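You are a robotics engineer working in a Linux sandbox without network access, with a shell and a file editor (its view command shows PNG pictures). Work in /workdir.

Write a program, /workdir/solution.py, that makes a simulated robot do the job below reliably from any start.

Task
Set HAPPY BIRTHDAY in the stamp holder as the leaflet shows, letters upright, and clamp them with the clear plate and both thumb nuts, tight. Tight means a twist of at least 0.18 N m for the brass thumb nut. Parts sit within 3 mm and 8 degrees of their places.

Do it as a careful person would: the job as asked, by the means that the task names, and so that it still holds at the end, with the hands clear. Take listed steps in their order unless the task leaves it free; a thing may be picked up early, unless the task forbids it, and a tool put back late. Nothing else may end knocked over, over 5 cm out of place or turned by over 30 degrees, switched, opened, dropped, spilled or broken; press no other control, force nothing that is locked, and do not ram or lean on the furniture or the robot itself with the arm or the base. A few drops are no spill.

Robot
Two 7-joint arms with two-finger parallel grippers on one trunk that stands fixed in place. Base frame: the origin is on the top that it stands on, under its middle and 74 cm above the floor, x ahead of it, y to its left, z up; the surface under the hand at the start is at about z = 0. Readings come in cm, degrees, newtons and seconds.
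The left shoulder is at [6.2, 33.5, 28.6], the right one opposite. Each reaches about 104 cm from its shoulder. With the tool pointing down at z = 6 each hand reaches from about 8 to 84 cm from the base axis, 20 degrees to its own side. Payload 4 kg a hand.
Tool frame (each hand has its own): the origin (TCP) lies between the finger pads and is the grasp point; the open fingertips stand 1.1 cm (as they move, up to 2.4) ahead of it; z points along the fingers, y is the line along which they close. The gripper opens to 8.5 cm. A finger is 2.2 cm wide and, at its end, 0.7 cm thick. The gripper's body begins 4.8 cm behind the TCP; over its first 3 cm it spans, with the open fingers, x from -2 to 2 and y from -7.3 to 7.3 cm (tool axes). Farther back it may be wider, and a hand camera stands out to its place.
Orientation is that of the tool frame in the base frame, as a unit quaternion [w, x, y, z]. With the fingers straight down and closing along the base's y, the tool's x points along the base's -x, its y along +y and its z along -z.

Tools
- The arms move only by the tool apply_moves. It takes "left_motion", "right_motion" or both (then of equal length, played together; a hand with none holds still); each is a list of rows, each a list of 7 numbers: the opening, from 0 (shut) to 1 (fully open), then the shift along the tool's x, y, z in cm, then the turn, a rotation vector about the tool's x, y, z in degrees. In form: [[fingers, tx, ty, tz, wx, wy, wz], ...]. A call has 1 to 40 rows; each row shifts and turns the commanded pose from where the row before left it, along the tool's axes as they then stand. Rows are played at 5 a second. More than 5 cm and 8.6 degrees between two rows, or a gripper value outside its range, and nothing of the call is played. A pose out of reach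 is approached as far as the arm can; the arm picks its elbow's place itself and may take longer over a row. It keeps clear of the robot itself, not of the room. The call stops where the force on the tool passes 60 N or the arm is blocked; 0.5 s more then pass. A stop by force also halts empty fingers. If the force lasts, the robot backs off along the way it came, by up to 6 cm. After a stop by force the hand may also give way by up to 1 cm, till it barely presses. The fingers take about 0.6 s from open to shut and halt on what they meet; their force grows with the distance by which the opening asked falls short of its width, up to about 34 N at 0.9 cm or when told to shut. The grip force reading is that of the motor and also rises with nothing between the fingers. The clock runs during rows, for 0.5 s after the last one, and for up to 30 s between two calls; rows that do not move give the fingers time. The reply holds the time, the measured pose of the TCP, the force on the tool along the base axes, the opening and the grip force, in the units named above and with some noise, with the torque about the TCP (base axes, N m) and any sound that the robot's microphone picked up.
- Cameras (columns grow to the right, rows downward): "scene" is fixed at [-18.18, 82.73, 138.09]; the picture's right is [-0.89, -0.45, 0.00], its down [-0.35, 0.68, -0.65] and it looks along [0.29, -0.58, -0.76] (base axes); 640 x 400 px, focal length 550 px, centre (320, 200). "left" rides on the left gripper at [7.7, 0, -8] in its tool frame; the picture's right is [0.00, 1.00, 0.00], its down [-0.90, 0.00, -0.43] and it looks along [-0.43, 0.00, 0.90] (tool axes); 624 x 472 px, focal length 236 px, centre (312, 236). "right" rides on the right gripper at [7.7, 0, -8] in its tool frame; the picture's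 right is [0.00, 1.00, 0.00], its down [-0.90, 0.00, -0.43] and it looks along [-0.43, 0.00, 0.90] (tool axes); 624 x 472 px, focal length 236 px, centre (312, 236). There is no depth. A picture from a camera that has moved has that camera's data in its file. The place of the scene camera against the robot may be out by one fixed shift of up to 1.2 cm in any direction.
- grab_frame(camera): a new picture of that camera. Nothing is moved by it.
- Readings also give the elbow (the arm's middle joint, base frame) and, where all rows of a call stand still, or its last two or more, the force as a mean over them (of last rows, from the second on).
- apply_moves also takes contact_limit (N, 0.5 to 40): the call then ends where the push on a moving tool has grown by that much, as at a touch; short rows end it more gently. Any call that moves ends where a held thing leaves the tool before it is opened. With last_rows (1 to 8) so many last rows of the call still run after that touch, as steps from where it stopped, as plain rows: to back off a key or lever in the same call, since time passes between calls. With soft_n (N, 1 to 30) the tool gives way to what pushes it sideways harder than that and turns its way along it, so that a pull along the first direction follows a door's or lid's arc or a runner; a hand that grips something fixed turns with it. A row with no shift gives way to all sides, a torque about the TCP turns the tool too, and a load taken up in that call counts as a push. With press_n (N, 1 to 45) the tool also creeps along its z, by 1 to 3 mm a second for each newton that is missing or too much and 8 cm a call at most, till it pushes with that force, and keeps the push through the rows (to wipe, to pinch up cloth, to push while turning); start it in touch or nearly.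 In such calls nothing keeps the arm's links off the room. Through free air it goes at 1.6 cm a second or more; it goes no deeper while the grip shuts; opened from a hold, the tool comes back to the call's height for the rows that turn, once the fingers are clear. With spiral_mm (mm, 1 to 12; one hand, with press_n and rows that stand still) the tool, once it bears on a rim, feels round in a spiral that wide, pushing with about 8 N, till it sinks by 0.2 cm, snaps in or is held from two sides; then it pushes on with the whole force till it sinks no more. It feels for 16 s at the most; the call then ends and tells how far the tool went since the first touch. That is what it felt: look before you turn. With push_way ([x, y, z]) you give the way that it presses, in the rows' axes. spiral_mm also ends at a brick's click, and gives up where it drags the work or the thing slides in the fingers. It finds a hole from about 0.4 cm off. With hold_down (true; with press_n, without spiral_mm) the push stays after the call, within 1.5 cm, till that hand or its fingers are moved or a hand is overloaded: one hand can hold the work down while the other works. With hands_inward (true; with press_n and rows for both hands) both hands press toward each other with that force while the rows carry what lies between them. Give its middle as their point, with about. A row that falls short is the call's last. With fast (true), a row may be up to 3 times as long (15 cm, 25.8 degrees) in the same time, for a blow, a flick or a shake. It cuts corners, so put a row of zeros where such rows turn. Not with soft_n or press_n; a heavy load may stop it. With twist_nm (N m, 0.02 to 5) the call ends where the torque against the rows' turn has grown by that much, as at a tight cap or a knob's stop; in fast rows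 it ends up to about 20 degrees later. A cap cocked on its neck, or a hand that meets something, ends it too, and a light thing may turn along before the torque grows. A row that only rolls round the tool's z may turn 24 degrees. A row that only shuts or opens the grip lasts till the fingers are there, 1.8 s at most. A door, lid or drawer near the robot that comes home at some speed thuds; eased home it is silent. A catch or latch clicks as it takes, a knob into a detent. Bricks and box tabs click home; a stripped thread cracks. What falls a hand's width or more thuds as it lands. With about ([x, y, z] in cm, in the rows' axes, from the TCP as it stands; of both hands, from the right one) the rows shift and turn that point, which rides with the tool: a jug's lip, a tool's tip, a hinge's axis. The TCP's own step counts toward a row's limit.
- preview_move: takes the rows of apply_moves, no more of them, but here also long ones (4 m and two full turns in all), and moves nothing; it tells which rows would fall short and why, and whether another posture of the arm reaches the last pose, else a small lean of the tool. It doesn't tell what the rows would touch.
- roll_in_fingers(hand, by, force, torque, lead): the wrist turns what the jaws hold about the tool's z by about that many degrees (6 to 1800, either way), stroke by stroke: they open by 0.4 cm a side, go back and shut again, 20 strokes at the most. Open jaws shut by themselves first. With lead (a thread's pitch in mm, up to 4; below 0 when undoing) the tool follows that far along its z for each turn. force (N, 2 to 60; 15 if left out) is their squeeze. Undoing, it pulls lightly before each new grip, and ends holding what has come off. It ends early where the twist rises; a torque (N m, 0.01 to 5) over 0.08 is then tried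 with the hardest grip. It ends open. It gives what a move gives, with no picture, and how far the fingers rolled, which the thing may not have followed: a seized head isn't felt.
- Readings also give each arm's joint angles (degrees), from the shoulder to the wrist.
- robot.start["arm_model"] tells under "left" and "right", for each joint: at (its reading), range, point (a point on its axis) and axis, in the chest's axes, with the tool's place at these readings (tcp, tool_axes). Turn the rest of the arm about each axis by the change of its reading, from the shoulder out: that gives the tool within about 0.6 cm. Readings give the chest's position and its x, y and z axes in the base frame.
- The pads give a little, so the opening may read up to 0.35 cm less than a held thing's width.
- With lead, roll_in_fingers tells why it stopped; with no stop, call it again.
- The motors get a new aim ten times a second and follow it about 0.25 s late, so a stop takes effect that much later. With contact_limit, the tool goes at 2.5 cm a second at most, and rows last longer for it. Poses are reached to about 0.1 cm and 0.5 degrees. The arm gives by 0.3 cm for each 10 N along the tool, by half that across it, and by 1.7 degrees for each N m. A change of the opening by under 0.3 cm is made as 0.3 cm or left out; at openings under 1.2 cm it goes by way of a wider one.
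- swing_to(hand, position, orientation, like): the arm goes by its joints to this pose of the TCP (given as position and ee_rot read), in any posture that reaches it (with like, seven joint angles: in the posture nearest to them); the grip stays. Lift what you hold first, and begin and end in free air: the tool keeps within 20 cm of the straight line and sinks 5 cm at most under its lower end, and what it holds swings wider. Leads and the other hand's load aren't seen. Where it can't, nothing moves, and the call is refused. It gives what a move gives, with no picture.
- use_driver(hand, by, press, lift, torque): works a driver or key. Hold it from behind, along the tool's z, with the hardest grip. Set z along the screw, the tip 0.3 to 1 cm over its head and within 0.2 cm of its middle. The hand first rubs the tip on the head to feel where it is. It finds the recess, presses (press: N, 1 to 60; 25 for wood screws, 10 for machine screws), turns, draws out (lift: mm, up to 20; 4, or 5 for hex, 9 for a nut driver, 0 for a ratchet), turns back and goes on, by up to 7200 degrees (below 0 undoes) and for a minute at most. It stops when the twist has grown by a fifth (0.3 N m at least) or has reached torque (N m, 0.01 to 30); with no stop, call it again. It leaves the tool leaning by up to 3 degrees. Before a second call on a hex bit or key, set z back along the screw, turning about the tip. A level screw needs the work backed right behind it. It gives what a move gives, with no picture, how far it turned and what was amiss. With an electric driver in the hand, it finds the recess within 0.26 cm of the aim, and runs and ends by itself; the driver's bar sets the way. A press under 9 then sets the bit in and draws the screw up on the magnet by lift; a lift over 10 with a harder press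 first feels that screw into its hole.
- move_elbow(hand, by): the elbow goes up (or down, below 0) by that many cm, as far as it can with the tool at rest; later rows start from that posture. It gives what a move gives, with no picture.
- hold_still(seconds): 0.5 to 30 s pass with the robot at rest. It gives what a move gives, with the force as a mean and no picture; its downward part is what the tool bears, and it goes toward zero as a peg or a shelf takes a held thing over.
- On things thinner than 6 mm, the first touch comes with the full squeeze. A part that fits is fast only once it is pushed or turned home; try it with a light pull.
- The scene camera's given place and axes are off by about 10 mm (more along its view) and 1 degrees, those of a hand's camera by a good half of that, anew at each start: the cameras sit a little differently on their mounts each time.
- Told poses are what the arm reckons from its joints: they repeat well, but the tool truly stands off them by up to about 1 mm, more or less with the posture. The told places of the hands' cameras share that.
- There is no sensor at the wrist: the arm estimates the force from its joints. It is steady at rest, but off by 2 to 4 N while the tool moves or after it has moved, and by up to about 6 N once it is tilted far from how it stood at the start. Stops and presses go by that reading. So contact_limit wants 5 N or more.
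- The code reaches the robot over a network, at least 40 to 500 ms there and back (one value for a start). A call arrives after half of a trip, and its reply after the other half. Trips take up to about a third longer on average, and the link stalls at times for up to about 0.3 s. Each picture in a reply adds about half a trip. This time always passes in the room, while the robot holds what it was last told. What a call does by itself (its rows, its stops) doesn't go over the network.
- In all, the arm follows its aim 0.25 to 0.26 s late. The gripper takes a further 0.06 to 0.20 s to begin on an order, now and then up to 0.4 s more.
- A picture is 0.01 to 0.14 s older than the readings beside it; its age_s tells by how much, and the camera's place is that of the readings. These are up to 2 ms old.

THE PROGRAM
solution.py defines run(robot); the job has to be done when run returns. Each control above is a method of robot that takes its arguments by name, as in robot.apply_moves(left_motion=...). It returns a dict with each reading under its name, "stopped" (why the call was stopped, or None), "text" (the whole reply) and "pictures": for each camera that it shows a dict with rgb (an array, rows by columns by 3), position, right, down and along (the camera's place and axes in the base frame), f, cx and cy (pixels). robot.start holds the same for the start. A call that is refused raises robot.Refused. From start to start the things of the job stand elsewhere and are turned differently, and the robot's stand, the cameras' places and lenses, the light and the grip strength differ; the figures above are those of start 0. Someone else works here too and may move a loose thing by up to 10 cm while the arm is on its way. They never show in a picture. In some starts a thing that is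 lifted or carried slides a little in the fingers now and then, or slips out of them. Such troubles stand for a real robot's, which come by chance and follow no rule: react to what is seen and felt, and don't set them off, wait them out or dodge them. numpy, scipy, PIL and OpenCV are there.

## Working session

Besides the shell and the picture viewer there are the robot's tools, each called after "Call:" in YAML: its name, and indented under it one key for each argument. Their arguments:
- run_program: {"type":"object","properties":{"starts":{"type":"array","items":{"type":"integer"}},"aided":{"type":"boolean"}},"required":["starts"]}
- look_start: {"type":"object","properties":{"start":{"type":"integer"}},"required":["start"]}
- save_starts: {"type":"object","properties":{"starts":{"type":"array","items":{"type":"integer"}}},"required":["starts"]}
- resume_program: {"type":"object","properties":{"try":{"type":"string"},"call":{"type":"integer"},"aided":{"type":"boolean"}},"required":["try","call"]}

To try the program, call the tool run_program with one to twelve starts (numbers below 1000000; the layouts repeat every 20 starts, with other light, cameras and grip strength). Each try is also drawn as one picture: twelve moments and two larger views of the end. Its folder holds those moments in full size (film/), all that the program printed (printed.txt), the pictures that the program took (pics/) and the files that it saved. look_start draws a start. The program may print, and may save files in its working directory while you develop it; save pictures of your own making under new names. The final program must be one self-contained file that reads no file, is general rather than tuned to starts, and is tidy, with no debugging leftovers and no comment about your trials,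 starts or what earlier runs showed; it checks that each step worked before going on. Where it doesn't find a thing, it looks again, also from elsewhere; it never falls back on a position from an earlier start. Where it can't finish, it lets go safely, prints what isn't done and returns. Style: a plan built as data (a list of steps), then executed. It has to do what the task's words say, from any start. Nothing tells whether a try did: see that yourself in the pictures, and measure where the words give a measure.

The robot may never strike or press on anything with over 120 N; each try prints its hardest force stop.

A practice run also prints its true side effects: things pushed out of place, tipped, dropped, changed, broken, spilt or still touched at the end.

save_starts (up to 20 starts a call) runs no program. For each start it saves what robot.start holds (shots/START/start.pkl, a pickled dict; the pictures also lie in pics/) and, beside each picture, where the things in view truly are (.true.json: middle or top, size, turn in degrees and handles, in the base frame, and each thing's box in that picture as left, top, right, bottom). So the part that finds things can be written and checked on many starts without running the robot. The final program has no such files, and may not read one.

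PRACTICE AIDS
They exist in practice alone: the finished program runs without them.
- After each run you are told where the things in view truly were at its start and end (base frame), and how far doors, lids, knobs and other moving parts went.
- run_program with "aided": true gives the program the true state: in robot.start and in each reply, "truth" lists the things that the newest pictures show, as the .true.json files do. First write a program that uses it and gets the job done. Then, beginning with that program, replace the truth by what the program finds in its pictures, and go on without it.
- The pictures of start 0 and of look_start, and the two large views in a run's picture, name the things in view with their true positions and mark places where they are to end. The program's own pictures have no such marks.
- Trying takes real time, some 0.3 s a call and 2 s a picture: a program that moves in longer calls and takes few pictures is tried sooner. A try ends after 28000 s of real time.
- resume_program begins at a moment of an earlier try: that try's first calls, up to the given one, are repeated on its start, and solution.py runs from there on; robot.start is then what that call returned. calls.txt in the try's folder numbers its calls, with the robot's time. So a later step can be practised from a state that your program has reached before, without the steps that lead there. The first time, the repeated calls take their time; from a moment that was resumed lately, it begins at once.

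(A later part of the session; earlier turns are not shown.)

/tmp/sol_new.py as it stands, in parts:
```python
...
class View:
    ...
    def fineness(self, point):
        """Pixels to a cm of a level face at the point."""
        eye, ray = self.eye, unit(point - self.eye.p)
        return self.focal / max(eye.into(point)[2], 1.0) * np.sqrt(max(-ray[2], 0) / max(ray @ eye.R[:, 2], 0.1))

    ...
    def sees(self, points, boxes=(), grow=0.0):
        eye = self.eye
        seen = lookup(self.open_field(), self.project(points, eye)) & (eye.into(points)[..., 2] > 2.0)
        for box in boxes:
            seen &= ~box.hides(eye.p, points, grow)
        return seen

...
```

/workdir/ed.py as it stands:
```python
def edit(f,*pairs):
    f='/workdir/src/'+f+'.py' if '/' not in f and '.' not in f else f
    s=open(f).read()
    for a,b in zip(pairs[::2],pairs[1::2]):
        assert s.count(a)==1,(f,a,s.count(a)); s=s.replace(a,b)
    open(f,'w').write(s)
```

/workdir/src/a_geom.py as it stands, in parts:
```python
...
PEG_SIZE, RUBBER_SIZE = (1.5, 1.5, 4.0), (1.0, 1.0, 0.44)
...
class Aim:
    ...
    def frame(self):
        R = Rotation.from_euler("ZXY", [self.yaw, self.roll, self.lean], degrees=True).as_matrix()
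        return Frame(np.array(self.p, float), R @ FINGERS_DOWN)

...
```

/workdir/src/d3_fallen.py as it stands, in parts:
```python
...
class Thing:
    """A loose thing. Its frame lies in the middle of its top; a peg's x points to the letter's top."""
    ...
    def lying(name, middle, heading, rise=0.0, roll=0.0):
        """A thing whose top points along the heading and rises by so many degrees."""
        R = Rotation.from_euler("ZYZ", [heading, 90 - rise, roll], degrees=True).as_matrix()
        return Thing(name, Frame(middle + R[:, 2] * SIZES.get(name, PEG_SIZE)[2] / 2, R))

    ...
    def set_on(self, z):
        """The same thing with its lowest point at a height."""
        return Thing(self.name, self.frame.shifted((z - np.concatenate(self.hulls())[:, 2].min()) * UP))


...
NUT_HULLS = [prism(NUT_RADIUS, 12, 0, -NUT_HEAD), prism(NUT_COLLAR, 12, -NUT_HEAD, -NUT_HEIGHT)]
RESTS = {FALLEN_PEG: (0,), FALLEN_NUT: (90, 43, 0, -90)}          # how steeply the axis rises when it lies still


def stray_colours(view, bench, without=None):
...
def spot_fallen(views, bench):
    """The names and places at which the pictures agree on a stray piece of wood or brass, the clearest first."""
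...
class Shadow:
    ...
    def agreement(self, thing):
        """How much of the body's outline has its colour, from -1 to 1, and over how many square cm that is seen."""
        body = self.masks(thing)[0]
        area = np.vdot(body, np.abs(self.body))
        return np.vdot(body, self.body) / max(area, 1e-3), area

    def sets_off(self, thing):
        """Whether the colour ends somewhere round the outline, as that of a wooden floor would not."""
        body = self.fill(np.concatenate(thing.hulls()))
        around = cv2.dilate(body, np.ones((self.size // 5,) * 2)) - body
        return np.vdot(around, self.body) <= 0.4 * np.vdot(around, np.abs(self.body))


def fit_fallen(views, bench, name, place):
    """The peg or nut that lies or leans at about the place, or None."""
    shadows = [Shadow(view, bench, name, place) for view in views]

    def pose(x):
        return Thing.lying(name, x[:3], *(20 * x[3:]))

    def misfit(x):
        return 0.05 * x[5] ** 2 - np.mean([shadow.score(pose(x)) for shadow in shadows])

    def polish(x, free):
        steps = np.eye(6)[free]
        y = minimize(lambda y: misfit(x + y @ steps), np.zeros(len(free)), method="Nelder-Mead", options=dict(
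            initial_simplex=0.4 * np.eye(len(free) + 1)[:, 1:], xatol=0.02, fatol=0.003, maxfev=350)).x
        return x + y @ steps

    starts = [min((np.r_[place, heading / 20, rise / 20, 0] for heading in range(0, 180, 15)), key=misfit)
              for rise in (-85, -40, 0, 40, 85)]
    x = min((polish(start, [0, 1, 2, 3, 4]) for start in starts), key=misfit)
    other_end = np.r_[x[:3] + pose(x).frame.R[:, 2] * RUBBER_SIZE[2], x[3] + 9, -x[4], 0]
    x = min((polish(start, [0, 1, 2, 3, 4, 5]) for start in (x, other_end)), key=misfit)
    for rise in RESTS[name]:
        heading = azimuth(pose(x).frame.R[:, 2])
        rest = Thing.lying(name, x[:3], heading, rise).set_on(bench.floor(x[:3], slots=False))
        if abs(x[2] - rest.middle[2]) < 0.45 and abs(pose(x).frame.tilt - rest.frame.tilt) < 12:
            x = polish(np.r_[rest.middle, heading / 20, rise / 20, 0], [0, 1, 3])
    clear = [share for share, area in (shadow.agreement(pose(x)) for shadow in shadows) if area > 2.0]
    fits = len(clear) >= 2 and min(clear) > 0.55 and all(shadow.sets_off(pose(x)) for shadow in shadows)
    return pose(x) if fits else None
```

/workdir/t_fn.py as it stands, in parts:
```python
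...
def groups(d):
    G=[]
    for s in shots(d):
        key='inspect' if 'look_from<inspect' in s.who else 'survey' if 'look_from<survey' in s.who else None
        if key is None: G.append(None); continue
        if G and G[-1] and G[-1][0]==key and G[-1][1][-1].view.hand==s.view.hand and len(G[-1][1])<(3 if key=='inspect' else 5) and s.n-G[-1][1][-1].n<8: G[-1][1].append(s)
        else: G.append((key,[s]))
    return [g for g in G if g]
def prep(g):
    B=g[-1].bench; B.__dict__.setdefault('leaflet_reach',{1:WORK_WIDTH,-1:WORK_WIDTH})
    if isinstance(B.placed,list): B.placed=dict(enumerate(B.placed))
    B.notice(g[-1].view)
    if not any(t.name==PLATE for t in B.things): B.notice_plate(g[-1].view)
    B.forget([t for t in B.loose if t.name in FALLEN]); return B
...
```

View /workdir/pics/tmp.png

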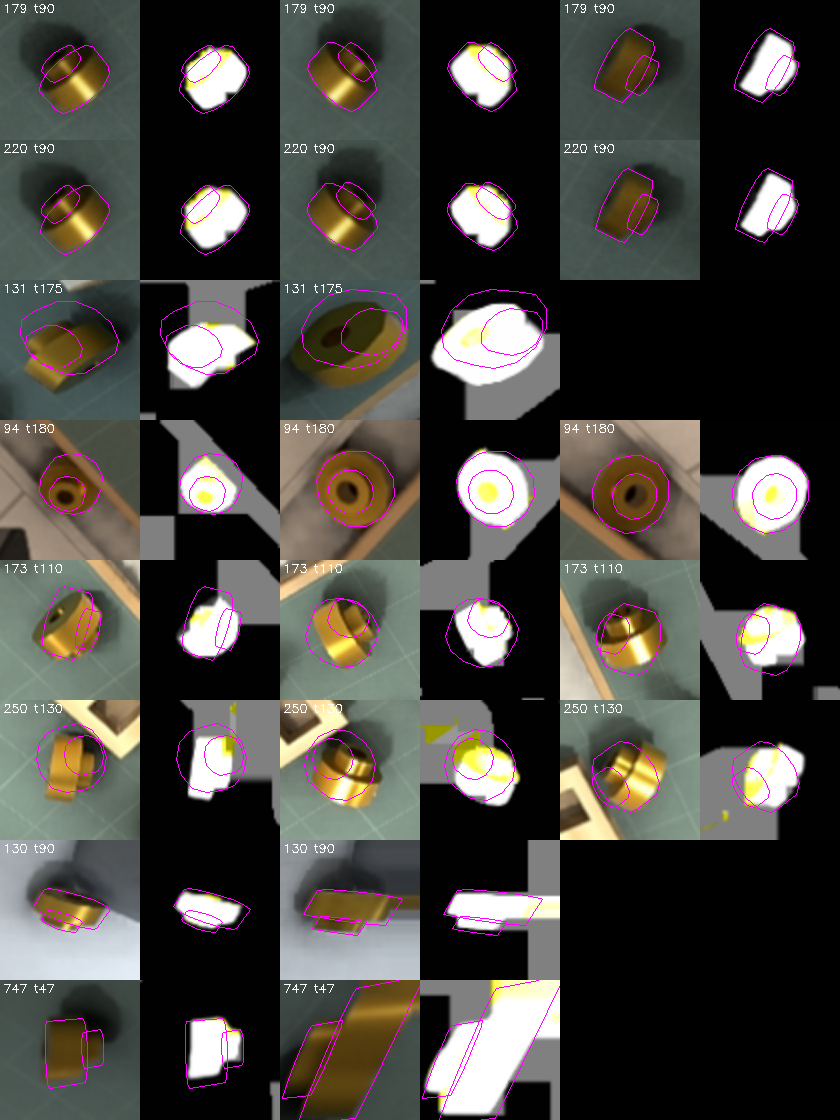

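```bash
cd /workdir && cp src/d3_fallen.py /tmp/d3_old.py && python3 - <<'E'
from ed import edit
s=open('src/d3_fallen.py').read()
a=s.index("    starts = [min((np.r_[place"); 
s=s[:a]+'''    def settled(middle, rise, free):
        headings = range(0, 360, 15) if abs(rise) < 90 else (0,)
        return polish(min((np.r_[middle, heading / 20, rise / 20, 0] for heading in headings), key=misfit), free)

    def turned_round(x):
        return np.r_[x[:3] + pose(x).frame.R[:, 2] * RUBBER_SIZE[2], x[3] + 9, -x[4], 0]

    def either_way(x, free):
        return min((polish(start, free) for start in (x, turned_round(x))), key=misfit)

    leaning = min((settled(place, rise, [0, 1, 2, 3, 4]) for rise in (-85, -40, 0, 40, 85)), key=misfit)
    leaning = either_way(leaning, [0, 1, 2, 3, 4, 5])
    floor = bench.floor(leaning[:3], slots=False)
    resting = min((settled(Thing.lying(name, leaning[:3], 0, rise).set_on(floor).middle, rise, [0, 1, 3])
                   for rise in RESTS[name]), key=misfit)
    if abs(resting[4]) < 1:
        resting = either_way(resting, [0, 1, 3])
    x = resting if misfit(resting) < misfit(leaning) + REST_MARGIN else leaning
    global DBG; DBG = (misfit(resting), misfit(leaning), pose(resting), pose(leaning))
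    clear = [share for share, area in (shadow.agreement(pose(x)) for shadow in shadows) if area > 2.0]
    fits = len(clear) >= 2 and min(clear) > LEAST_SHARE[name] and all(shadow.sets_off(pose(x)) for shadow in shadows)
    return pose(x) if fits else None
'''
s=s.replace('''when it lies still
''','''when it lies still
REST_MARGIN, LEAST_SHARE = 0.3, {FALLEN_PEG: 0.55, FALLEN_NUT: 0.3}
''')
open('src/d3_fallen.py','w').write(s)
E
cat > t_fn4.py <<'E'
"""fit at the truth of every fallen thing in inspect groups: rest vs free"""
from t_fn import *
import rl
def one(d):
    out=[]
    for key,g in groups(d):
        if key!='inspect': continue
        B=prep(g); V=[s.view for s in g]
        for t in {t['name']+str(np.round(t['centre'])):t for s in g for t in s.truth if 'nut' in t['name'] or ('peg' in t['name'] and t['tilt']>12)}.values():
            c=np.array(t['centre']); kind=FALLEN_NUT if 'nut' in t['name'] else FALLEN_PEG
            if sum(v.sees(c[None])[0] and v.fineness(c)>11 for v in V)<3 or c[2]>7: continue
            k=(d,tuple(np.round(c,1)))
            if k in seen: continue
            seen.add(k)
            P=[p for k,p in spot_fallen(V,B) if k==kind and np.linalg.norm(p-c)<2.0]
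            if not P: out.append('%s %d %s t%d nospot'%(d,g[0].n,kind,t['tilt'])); continue
            t0=time.time(); r=fit_fallen(V,B,kind,P[0]); a,b,ra,rb=rl.DBG
            e=lambda f:'e%.2f t%d'%(np.linalg.norm(f.middle-c),round(f.frame.tilt))
            out.append('%s %d %s t%d %s gain %.2f rest %s free %s %.1fs'%(d,g[0].n,kind.split()[1],t['tilt'],'ok' if r else 'NONE',a-b,e(ra),e(rb),time.time()-t0))
    return out
seen=set()
if __name__=='__main__':
    ds=[os.path.basename(d) for a in sys.argv[1:] for d in sorted(glob.glob('runs/'+a+'*')) if os.path.exists(d+'/meta.pkl')]
    with Pool(2) as p:
        for o in p.imap(one,ds):
            for l in o: print(l,flush=True)
E
export OMP_NUM_THREADS=1; time timeout 570 python3 t_fn4.py 026 025 023 > /tmp/fn4.txt; grep -c . /tmp/fn4.txt; grep " nut " /tmp/fn4.txt | sed 's/_start/ /' | sort -k5,5 -k8,8n | cut -c1-90
```

```text
121
025 6020 562 nut t0 ok gain 0.00 rest e0.17 t0 free e0.17 t0 0.6s
025 6020 676 nut t0 ok gain 0.00 rest e0.19 t0 free e0.17 t1 0.6s
025 6035 501 nut t0 ok gain -0.00 rest e0.06 t0 free e0.06 t1 0.6s
026 6042 211 nut t0 ok gain 0.00 rest e0.13 t0 free e0.12 t2 0.6s
023 6002 463 nut t0 ok gain 0.01 rest e0.07 t0 free e0.07 t4 0.7s
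025 6020 484 nut t0 ok gain 0.01 rest e0.11 t0 free e0.07 t0 0.6s
025 6031 310 nut t0 ok gain 0.01 rest e0.07 t0 free e0.07 t1 0.7s
025 6033 428 nut t0 ok gain 0.01 rest e0.06 t0 free e0.12 t2 0.6s
026 6042 305 nut t0 ok gain 0.01 rest e0.13 t0 free e0.10 t1 0.6s
026 6042 357 nut t0 ok gain 0.01 rest e0.17 t0 free e0.14 t1 0.6s
026 6050 106 nut t0 ok gain 0.01 rest e0.09 t0 free e0.13 t2 0.6s
026 6050 124 nut t0 ok gain 0.01 rest e0.07 t0 free e0.16 t8 0.6s
025 6020 533 nut t0 ok gain 0.02 rest e0.12 t0 free e0.07 t0 0.6s
025 6020 658 nut t0 ok gain 0.02 rest e0.18 t0 free e0.18 t1 0.7s
025 6020 704 nut t0 ok gain 0.02 rest e0.16 t0 free e0.16 t1 0.6s
025 6033 689 nut t0 ok gain 0.02 rest e0.06 t0 free e0.08 t0 0.7s
026 6042 287 nut t0 ok gain 0.02 rest e0.10 t0 free e0.06 t1 0.6s
026 6042 457 nut t0 ok gain 0.02 rest e0.12 t0 free e0.10 t2 0.6s
026 6054 282 nut t0 ok gain 0.02 rest e0.04 t0 free e0.09 t1 0.6s
025 6023 102 nut t0 ok gain 0.03 rest e0.14 t0 free e0.12 t4 0.7s
023 6008 78 nut t0 ok gain 0.05 rest e0.12 t0 free e0.07 t1 0.6s
025 6033 584 nut t0 ok gain 0.05 rest e0.03 t0 free e0.14 t1 0.6s
025 6033 170 nut t0 ok gain 0.26 rest e0.16 t0 free e0.21 t2 0.7s
026 6042 230 nut t157 ok gain 0.70 rest e0.47 t0 free e0.10 t158 0.6s
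023 6002 531 nut t180 NONE gain 0.00 rest e0.19 t0 free e0.82 t175 0.6s
025 6033 611 nut t180 NONE gain 0.00 rest e0.03 t0 free e0.78 t175 0.6s
025 6033 649 nut t180 NONE gain 0.00 rest e0.17 t0 free e0.80 t175 0.6s
026 6042 154 nut t180 NONE gain 0.00 rest e0.57 t0 free e0.95 t175 0.6s
026 6042 116 nut t180 ok gain 0.01 rest e0.14 t180 free e0.12 t179 0.6s
026 6042 382 nut t180 ok gain 0.01 rest e0.18 t180 free e0.17 t178 0.6s
025 6033 501 nut t180 ok gain 0.09 rest e0.07 t180 free e0.13 t179 0.6s
025 6033 544 nut t180 ok gain 0.09 rest e0.02 t180 free e0.15 t179 0.6s
025 6020 503 nut t43 ok gain 0.15 rest e0.16 t47 free e0.14 t36 0.7s
026 6042 230 nut t47 NONE gain 0.00 rest e0.65 t0 free e1.22 t175 0.6s
026 6042 426 nut t52 ok gain 0.09 rest e0.18 t47 free e0.24 t53 0.7s
026 6042 410 nut t53 ok gain 0.10 rest e0.12 t47 free e0.18 t56 0.7s
026 6054 147 nut t90 ok gain -0.13 rest e0.18 t90 free e0.61 t127 0.7s
025 6020 638 nut t90 ok gain 0.00 rest e0.12 t90 free e0.12 t90 0.7s
026 6054 173 nut t90 ok gain -0.00 rest e0.15 t90 free e0.16 t89 0.6s
025 6020 580 nut t90 ok gain 0.03 rest e0.18 t90 free e0.17 t93 0.8s
025 6020 616 nut t90 ok gain 0.03 rest e0.16 t90 free e0.17 t94 0.7s
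026 6048 94 nut t90 ok gain 0.04 rest e0.10 t90 free e0.08 t94 0.7s
026 6048 179 nut t90 ok gain 0.05 rest e0.14 t90 free e0.17 t88 0.7s
026 6042 136 nut t90 ok gain 0.07 rest e0.11 t90 free e0.13 t96 0.8s
026 6042 188 nut t90 ok gain 0.07 rest e0.11 t90 free e0.13 t97 0.7s
026 6049 151 nut t90 ok gain 0.08 rest e0.12 t90 free e0.15 t99 0.7s
025 6033 669 nut t90 ok gain 0.10 rest e0.22 t90 free e0.17 t95 0.7s
026 6042 261 nut t90 ok gain 0.12 rest e0.09 t90 free e0.13 t98 0.7s
025 6033 564 nut t90 ok gain 0.19 rest e0.11 t90 free e0.17 t98 0.7s
real	1m27.212s
user	2m46.274s
sys	0m2.835s
```

```bash
cd /workdir && ls && wc -l src/*.py
```

```text
build.sh
cal004.npy
cal1.py
data
dev.sh
dev_collect.py
dev_drop.py
dev_proxy.py
dev_twist.py
dl.py
ed.py
explore_base.py
glyphs.pkl
lg.sh
lib0.py
meas.py
mkdata.py
mont.py
pics
rl.py
runs
shots
solution.py
solution_v1.txt
src
src_bak_0600
start0
t_bench.py
t_cal.py
t_cal2.py
t_cal3.py
t_cal4.py
t_cf.py
t_col.py
t_col2.py
t_cov.py
t_cov2.py
t_dbg.py
t_dist.py
t_fall.py
t_fall2.py
t_fitglyph.py
t_fn.py
t_fn2.py
t_fn3.py
t_fn4.py
t_glyph.py
t_hi.py
t_hn.py
t_hold.py
t_hv.py
t_ik.py
t_ik2.py
t_lab.py
t_leaf.py
t_lost.py
t_ly.py
t_map.py
t_mask.py
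t_mg.py
t_nut.py
t_nut2.py
t_parts.py
t_pf.py
t_pl.py
t_pl2.py
t_plan.py
t_side.py
t_slip.py
t_sp.py
t_st.py
t_tr.py
t_tw.py
unused.py
vt.py
wall.py
   262 src/a_geom.py
   190 src/b_view.py
    96 src/c_holder.py
   113 src/d1_labels.py
    97 src/d2_parts.py
   171 src/d3_fallen.py
   229 src/d4_bench.py
   231 src/e_arm.py
   198 src/f_plan.py
   566 src/g_job.py
  2153 total
```

```bash
cd /workdir && cat src/d3_fallen.py
```

```text
# ---------------------------------------------------------------- loose things, and those that have fallen over

@dataclass(eq=False)
class Thing:
    """A loose thing. Its frame lies in the middle of its top; a peg's x points to the letter's top."""
    name: str
    frame: Frame
    rays: list = field(default_factory=list)
    fineness: float = 0.0

    @staticmethod
    def lying(name, middle, heading, rise=0.0, roll=0.0):
        """A thing whose top points along the heading and rises by so many degrees."""
        R = Rotation.from_euler("ZYZ", [heading, 90 - rise, roll], degrees=True).as_matrix()
        return Thing(name, Frame(middle + R[:, 2] * SIZES.get(name, PEG_SIZE)[2] / 2, R))

    @property
    def size(self):
        return SIZES.get(self.name, PEG_SIZE)

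    @property
    def middle(self):
        return self.frame.out([0, 0, -self.size[2] / 2])

    @property
    def boxes(self):
        if self.name == PLATE:
            return plate_boxes(self.frame)
        return [Box.at(self.frame, (0, 0, -self.size[2] / 2), self.size)]

    def hulls(self):
        """Points round the body and round the narrower foot: a peg's wood and rubber, or a nut's head and collar."""
        return [self.frame.out(points) for points in (PEG_HULLS if self.size == PEG_SIZE else NUT_HULLS)]

    def set_on(self, z):
        """The same thing with its lowest point at a height."""
        return Thing(self.name, self.frame.shifted((z - np.concatenate(self.hulls())[:, 2].min()) * UP))


def prism(radius, sides, top, bottom):
    ring = circle(np.zeros(3), radius, 2 * sides).points[1::2]
    return np.concatenate([ring + top * UP, ring + bottom * UP])


PEG_HULLS = [prism(width / np.sqrt(2), 4, -top, -bottom) for width, top, bottom in (
    (PEG_SIZE[0], 0, PEG_SIZE[2] - RUBBER_SIZE[2]), (RUBBER_SIZE[0], PEG_SIZE[2] - RUBBER_SIZE[2], PEG_SIZE[2]))]
NUT_HULLS = [prism(NUT_RADIUS, 12, 0, -NUT_HEAD), prism(NUT_COLLAR, 12, -NUT_HEAD, -NUT_HEIGHT)]
RESTS = {FALLEN_PEG: (0,), FALLEN_NUT: (90, 43, 0, -90)}          # how steeply the axis rises when it lies still
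REST_MARGIN, LEAST_SHARE = 0.3, {FALLEN_PEG: 0.55, FALLEN_NUT: 0.3}


def stray_colours(view, bench, without=None):
    """Two images each for pegs and for nuts: where the body's colour shows, from -1 to 1, and where the mark does,
    which is a peg's red rubber or a nut's dark bore. Wood that a known thing accounts for is left at 0."""
    mat = bench.holder.out([(x, y, BOARD_HEIGHT - HOLDER_TOP) for x in range(-9, 22, 2) for y in range(-39, 40, 2)])
    known = bench.coloured(view.eye.p, without)
    mat = view.project(mat[view.sees(mat, known)])
    free = view.open_field() & ~view.cover(known, 0.18) & (len(mat) > 8)
    warm, red, yellow = (image - (np.percentile(lookup(image, mat), 40) if len(mat) else 0)
                         for image in (ratio(view, 0, 2), ratio(view, 0, 1), ratio(view, 1, 2)))
    red = np.clip((red - 0.35 * warm - 0.2) / 0.1, 0, 1)
    brass = np.clip((yellow - 0.5) / 0.15, -1.0 * free, 1) * (view.rgb[..., :2].min(2) < 245)
    wood = np.clip((warm - 0.31) / 0.1, -1, 1 - 1.5 * red) * free * (brass <= 0)
    filled, around = (cv2.morphologyEx(image, cv2.MORPH_CLOSE, np.ones((21, 21))) for image in (brass, view.rgb[..., 0]))
    bore = np.clip((0.65 - view.rgb[..., 0] / (around + 1)) / 0.3, 0, 1) * (filled > 0)
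    return {FALLEN_PEG: (wood, (2.5 * red - 0.5) * free), FALLEN_NUT: (filled, 3 * bore)}


def spot_fallen(views, bench):
    """The names and places at which the pictures agree on a stray piece of wood or brass, the clearest first."""
    ticks = np.arange(-20, WORK_DEPTH, 0.5), np.arange(-WORK_WIDTH, WORK_WIDTH, 0.5), np.arange(-2.4, 1.0, 0.75)
    grid = bench.holder.out(np.stack(np.meshgrid(*ticks, indexing="ij"), -1))
    votes = {name: [] for name in FALLEN}
    for view in views:
        seen = view.sees(grid, bench.slabs()) & (np.linalg.norm(grid - view.eye.p, axis=-1) < 36)
        for name, (body, _) in stray_colours(view, bench).items():
            votes[name].append(lookup(body, view.project(grid)) * seen)
    found = []
    for name in FALLEN if views else ():
        pro, con = ((sign * np.array(votes[name]) > 0.3).sum(0) for sign in (1, -1))
        solid = cv2.erode(((pro >= 2) * np.maximum(pro - 2 * con, 0)).astype(np.float32), np.ones((2, 2)))
        _, patch, stats, _ = cv2.connectedComponentsWithStats((solid.max(2) > 0).astype(np.uint8))
        score = cv2.blur(solid, (3, 3)) * (solid > 0) * (stats[patch, cv2.CC_STAT_AREA] < 200)[..., None]
        found += [(score[cell], name, grid[cell]) for cell in zip(*np.nonzero(score > 0.6))]
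    return [(name, p) for _, name, p in sorted(found, key=lambda entry: -entry[0]) if bench.within_reach(p)]


class Shadow:
    """The stray colours of one picture around a place, against which a thing's outline is tried."""

    def __init__(self, view, bench, name, place, without=None):
        self.view, self.eye = view, view.eye
        scale = view.focal / max(self.eye.into(place)[2], 5.0)
        self.size = int(9 * scale)
        self.corner = np.round(view.project(place) - self.size / 2)
        hidden = view.cover([box for box in bench.slabs() if box.hides(self.eye.p, place - 0.5 * UP)])
        cut = np.float32([[1, 0, -self.corner[0]], [0, 1, -self.corner[1]]])
        self.body, self.mark = (cv2.warpAffine((image * ~hidden / scale ** 2).astype(np.float32), cut, (self.size,) * 2)
                                for image in stray_colours(view, bench, without)[name])

    def fill(self, points):
        mask = np.zeros((self.size,) * 2, np.uint8)
        points = points - 0.09 * unit(points - points.mean(0))
        pixels = np.round((self.view.project(points, self.eye) - self.corner) * 8).astype(np.int32)
        return cv2.fillConvexPoly(mask, cv2.convexHull(pixels), 255, cv2.LINE_AA, 3).astype(np.float32) / 255

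    def masks(self, thing):
        hulls, shows_foot = thing.hulls(), thing.frame.into(self.eye.p)[2] < 0
        body, foot = map(self.fill, hulls)
        if thing.name == FALLEN_NUT:
            bore = circle(-NUT_HEIGHT * shows_foot * UP, NUT_BORE + 0.1, 12).points
            return np.maximum(body, foot), self.fill(thing.frame.out(bore))
        return (body * (1 - foot), foot) if shows_foot else (body * (1 - self.fill(hulls[0][:4])), foot * (1 - body))

    def score(self, thing):
        body, mark = self.masks(thing)
        return np.vdot(body, self.body) + np.vdot(mark, self.mark)

    def agreement(self, thing):
        """How much of the body's outline has its colour, from -1 to 1, and over how many square cm that is seen."""
        body = self.masks(thing)[0]
        area = np.vdot(body, np.abs(self.body))
        return np.vdot(body, self.body) / max(area, 1e-3), area

    def sets_off(self, thing):
        """Whether the colour ends somewhere round the outline, as that of a wooden floor would not."""
        body = self.fill(np.concatenate(thing.hulls()))
        around = cv2.dilate(body, np.ones((self.size // 5,) * 2)) - body
        return np.vdot(around, self.body) <= 0.4 * np.vdot(around, np.abs(self.body))


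def fit_fallen(views, bench, name, place):
    """The peg or nut that lies or leans at about the place, or None."""
    shadows = [Shadow(view, bench, name, place) for view in views]

    def pose(x):
        return Thing.lying(name, x[:3], *(20 * x[3:]))

    def misfit(x):
        return 0.05 * x[5] ** 2 - np.mean([shadow.score(pose(x)) for shadow in shadows])

    def polish(x, free):
        steps = np.eye(6)[free]
        y = minimize(lambda y: misfit(x + y @ steps), np.zeros(len(free)), method="Nelder-Mead", options=dict(
            initial_simplex=0.4 * np.eye(len(free) + 1)[:, 1:], xatol=0.02, fatol=0.003, maxfev=350)).x
        return x + y @ steps

    def settled(middle, rise, free):
        headings = range(0, 360, 15) if abs(rise) < 90 else (0,)
        return polish(min((np.r_[middle, heading / 20, rise / 20, 0] for heading in headings), key=misfit), free)

    def turned_round(x):
        return np.r_[x[:3] + pose(x).frame.R[:, 2] * RUBBER_SIZE[2], x[3] + 9, -x[4], 0]

    def either_way(x, free):
        return min((polish(start, free) for start in (x, turned_round(x))), key=misfit)

    leaning = min((settled(place, rise, [0, 1, 2, 3, 4]) for rise in (-85, -40, 0, 40, 85)), key=misfit)
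    leaning = either_way(leaning, [0, 1, 2, 3, 4, 5])
    floor = bench.floor(leaning[:3], slots=False)
    resting = min((settled(Thing.lying(name, leaning[:3], 0, rise).set_on(floor).middle, rise, [0, 1, 3])
                   for rise in RESTS[name]), key=misfit)
    if abs(resting[4]) < 1:
        resting = either_way(resting, [0, 1, 3])
    x = resting if misfit(resting) < misfit(leaning) + REST_MARGIN else leaning
    global DBG; DBG = (misfit(resting), misfit(leaning), pose(resting), pose(leaning))
    clear = [share for share, area in (shadow.agreement(pose(x)) for shadow in shadows) if area > 2.0]
    fits = len(clear) >= 2 and min(clear) > LEAST_SHARE[name] and all(shadow.sets_off(pose(x)) for shadow in shadows)
    return pose(x) if fits else None
```

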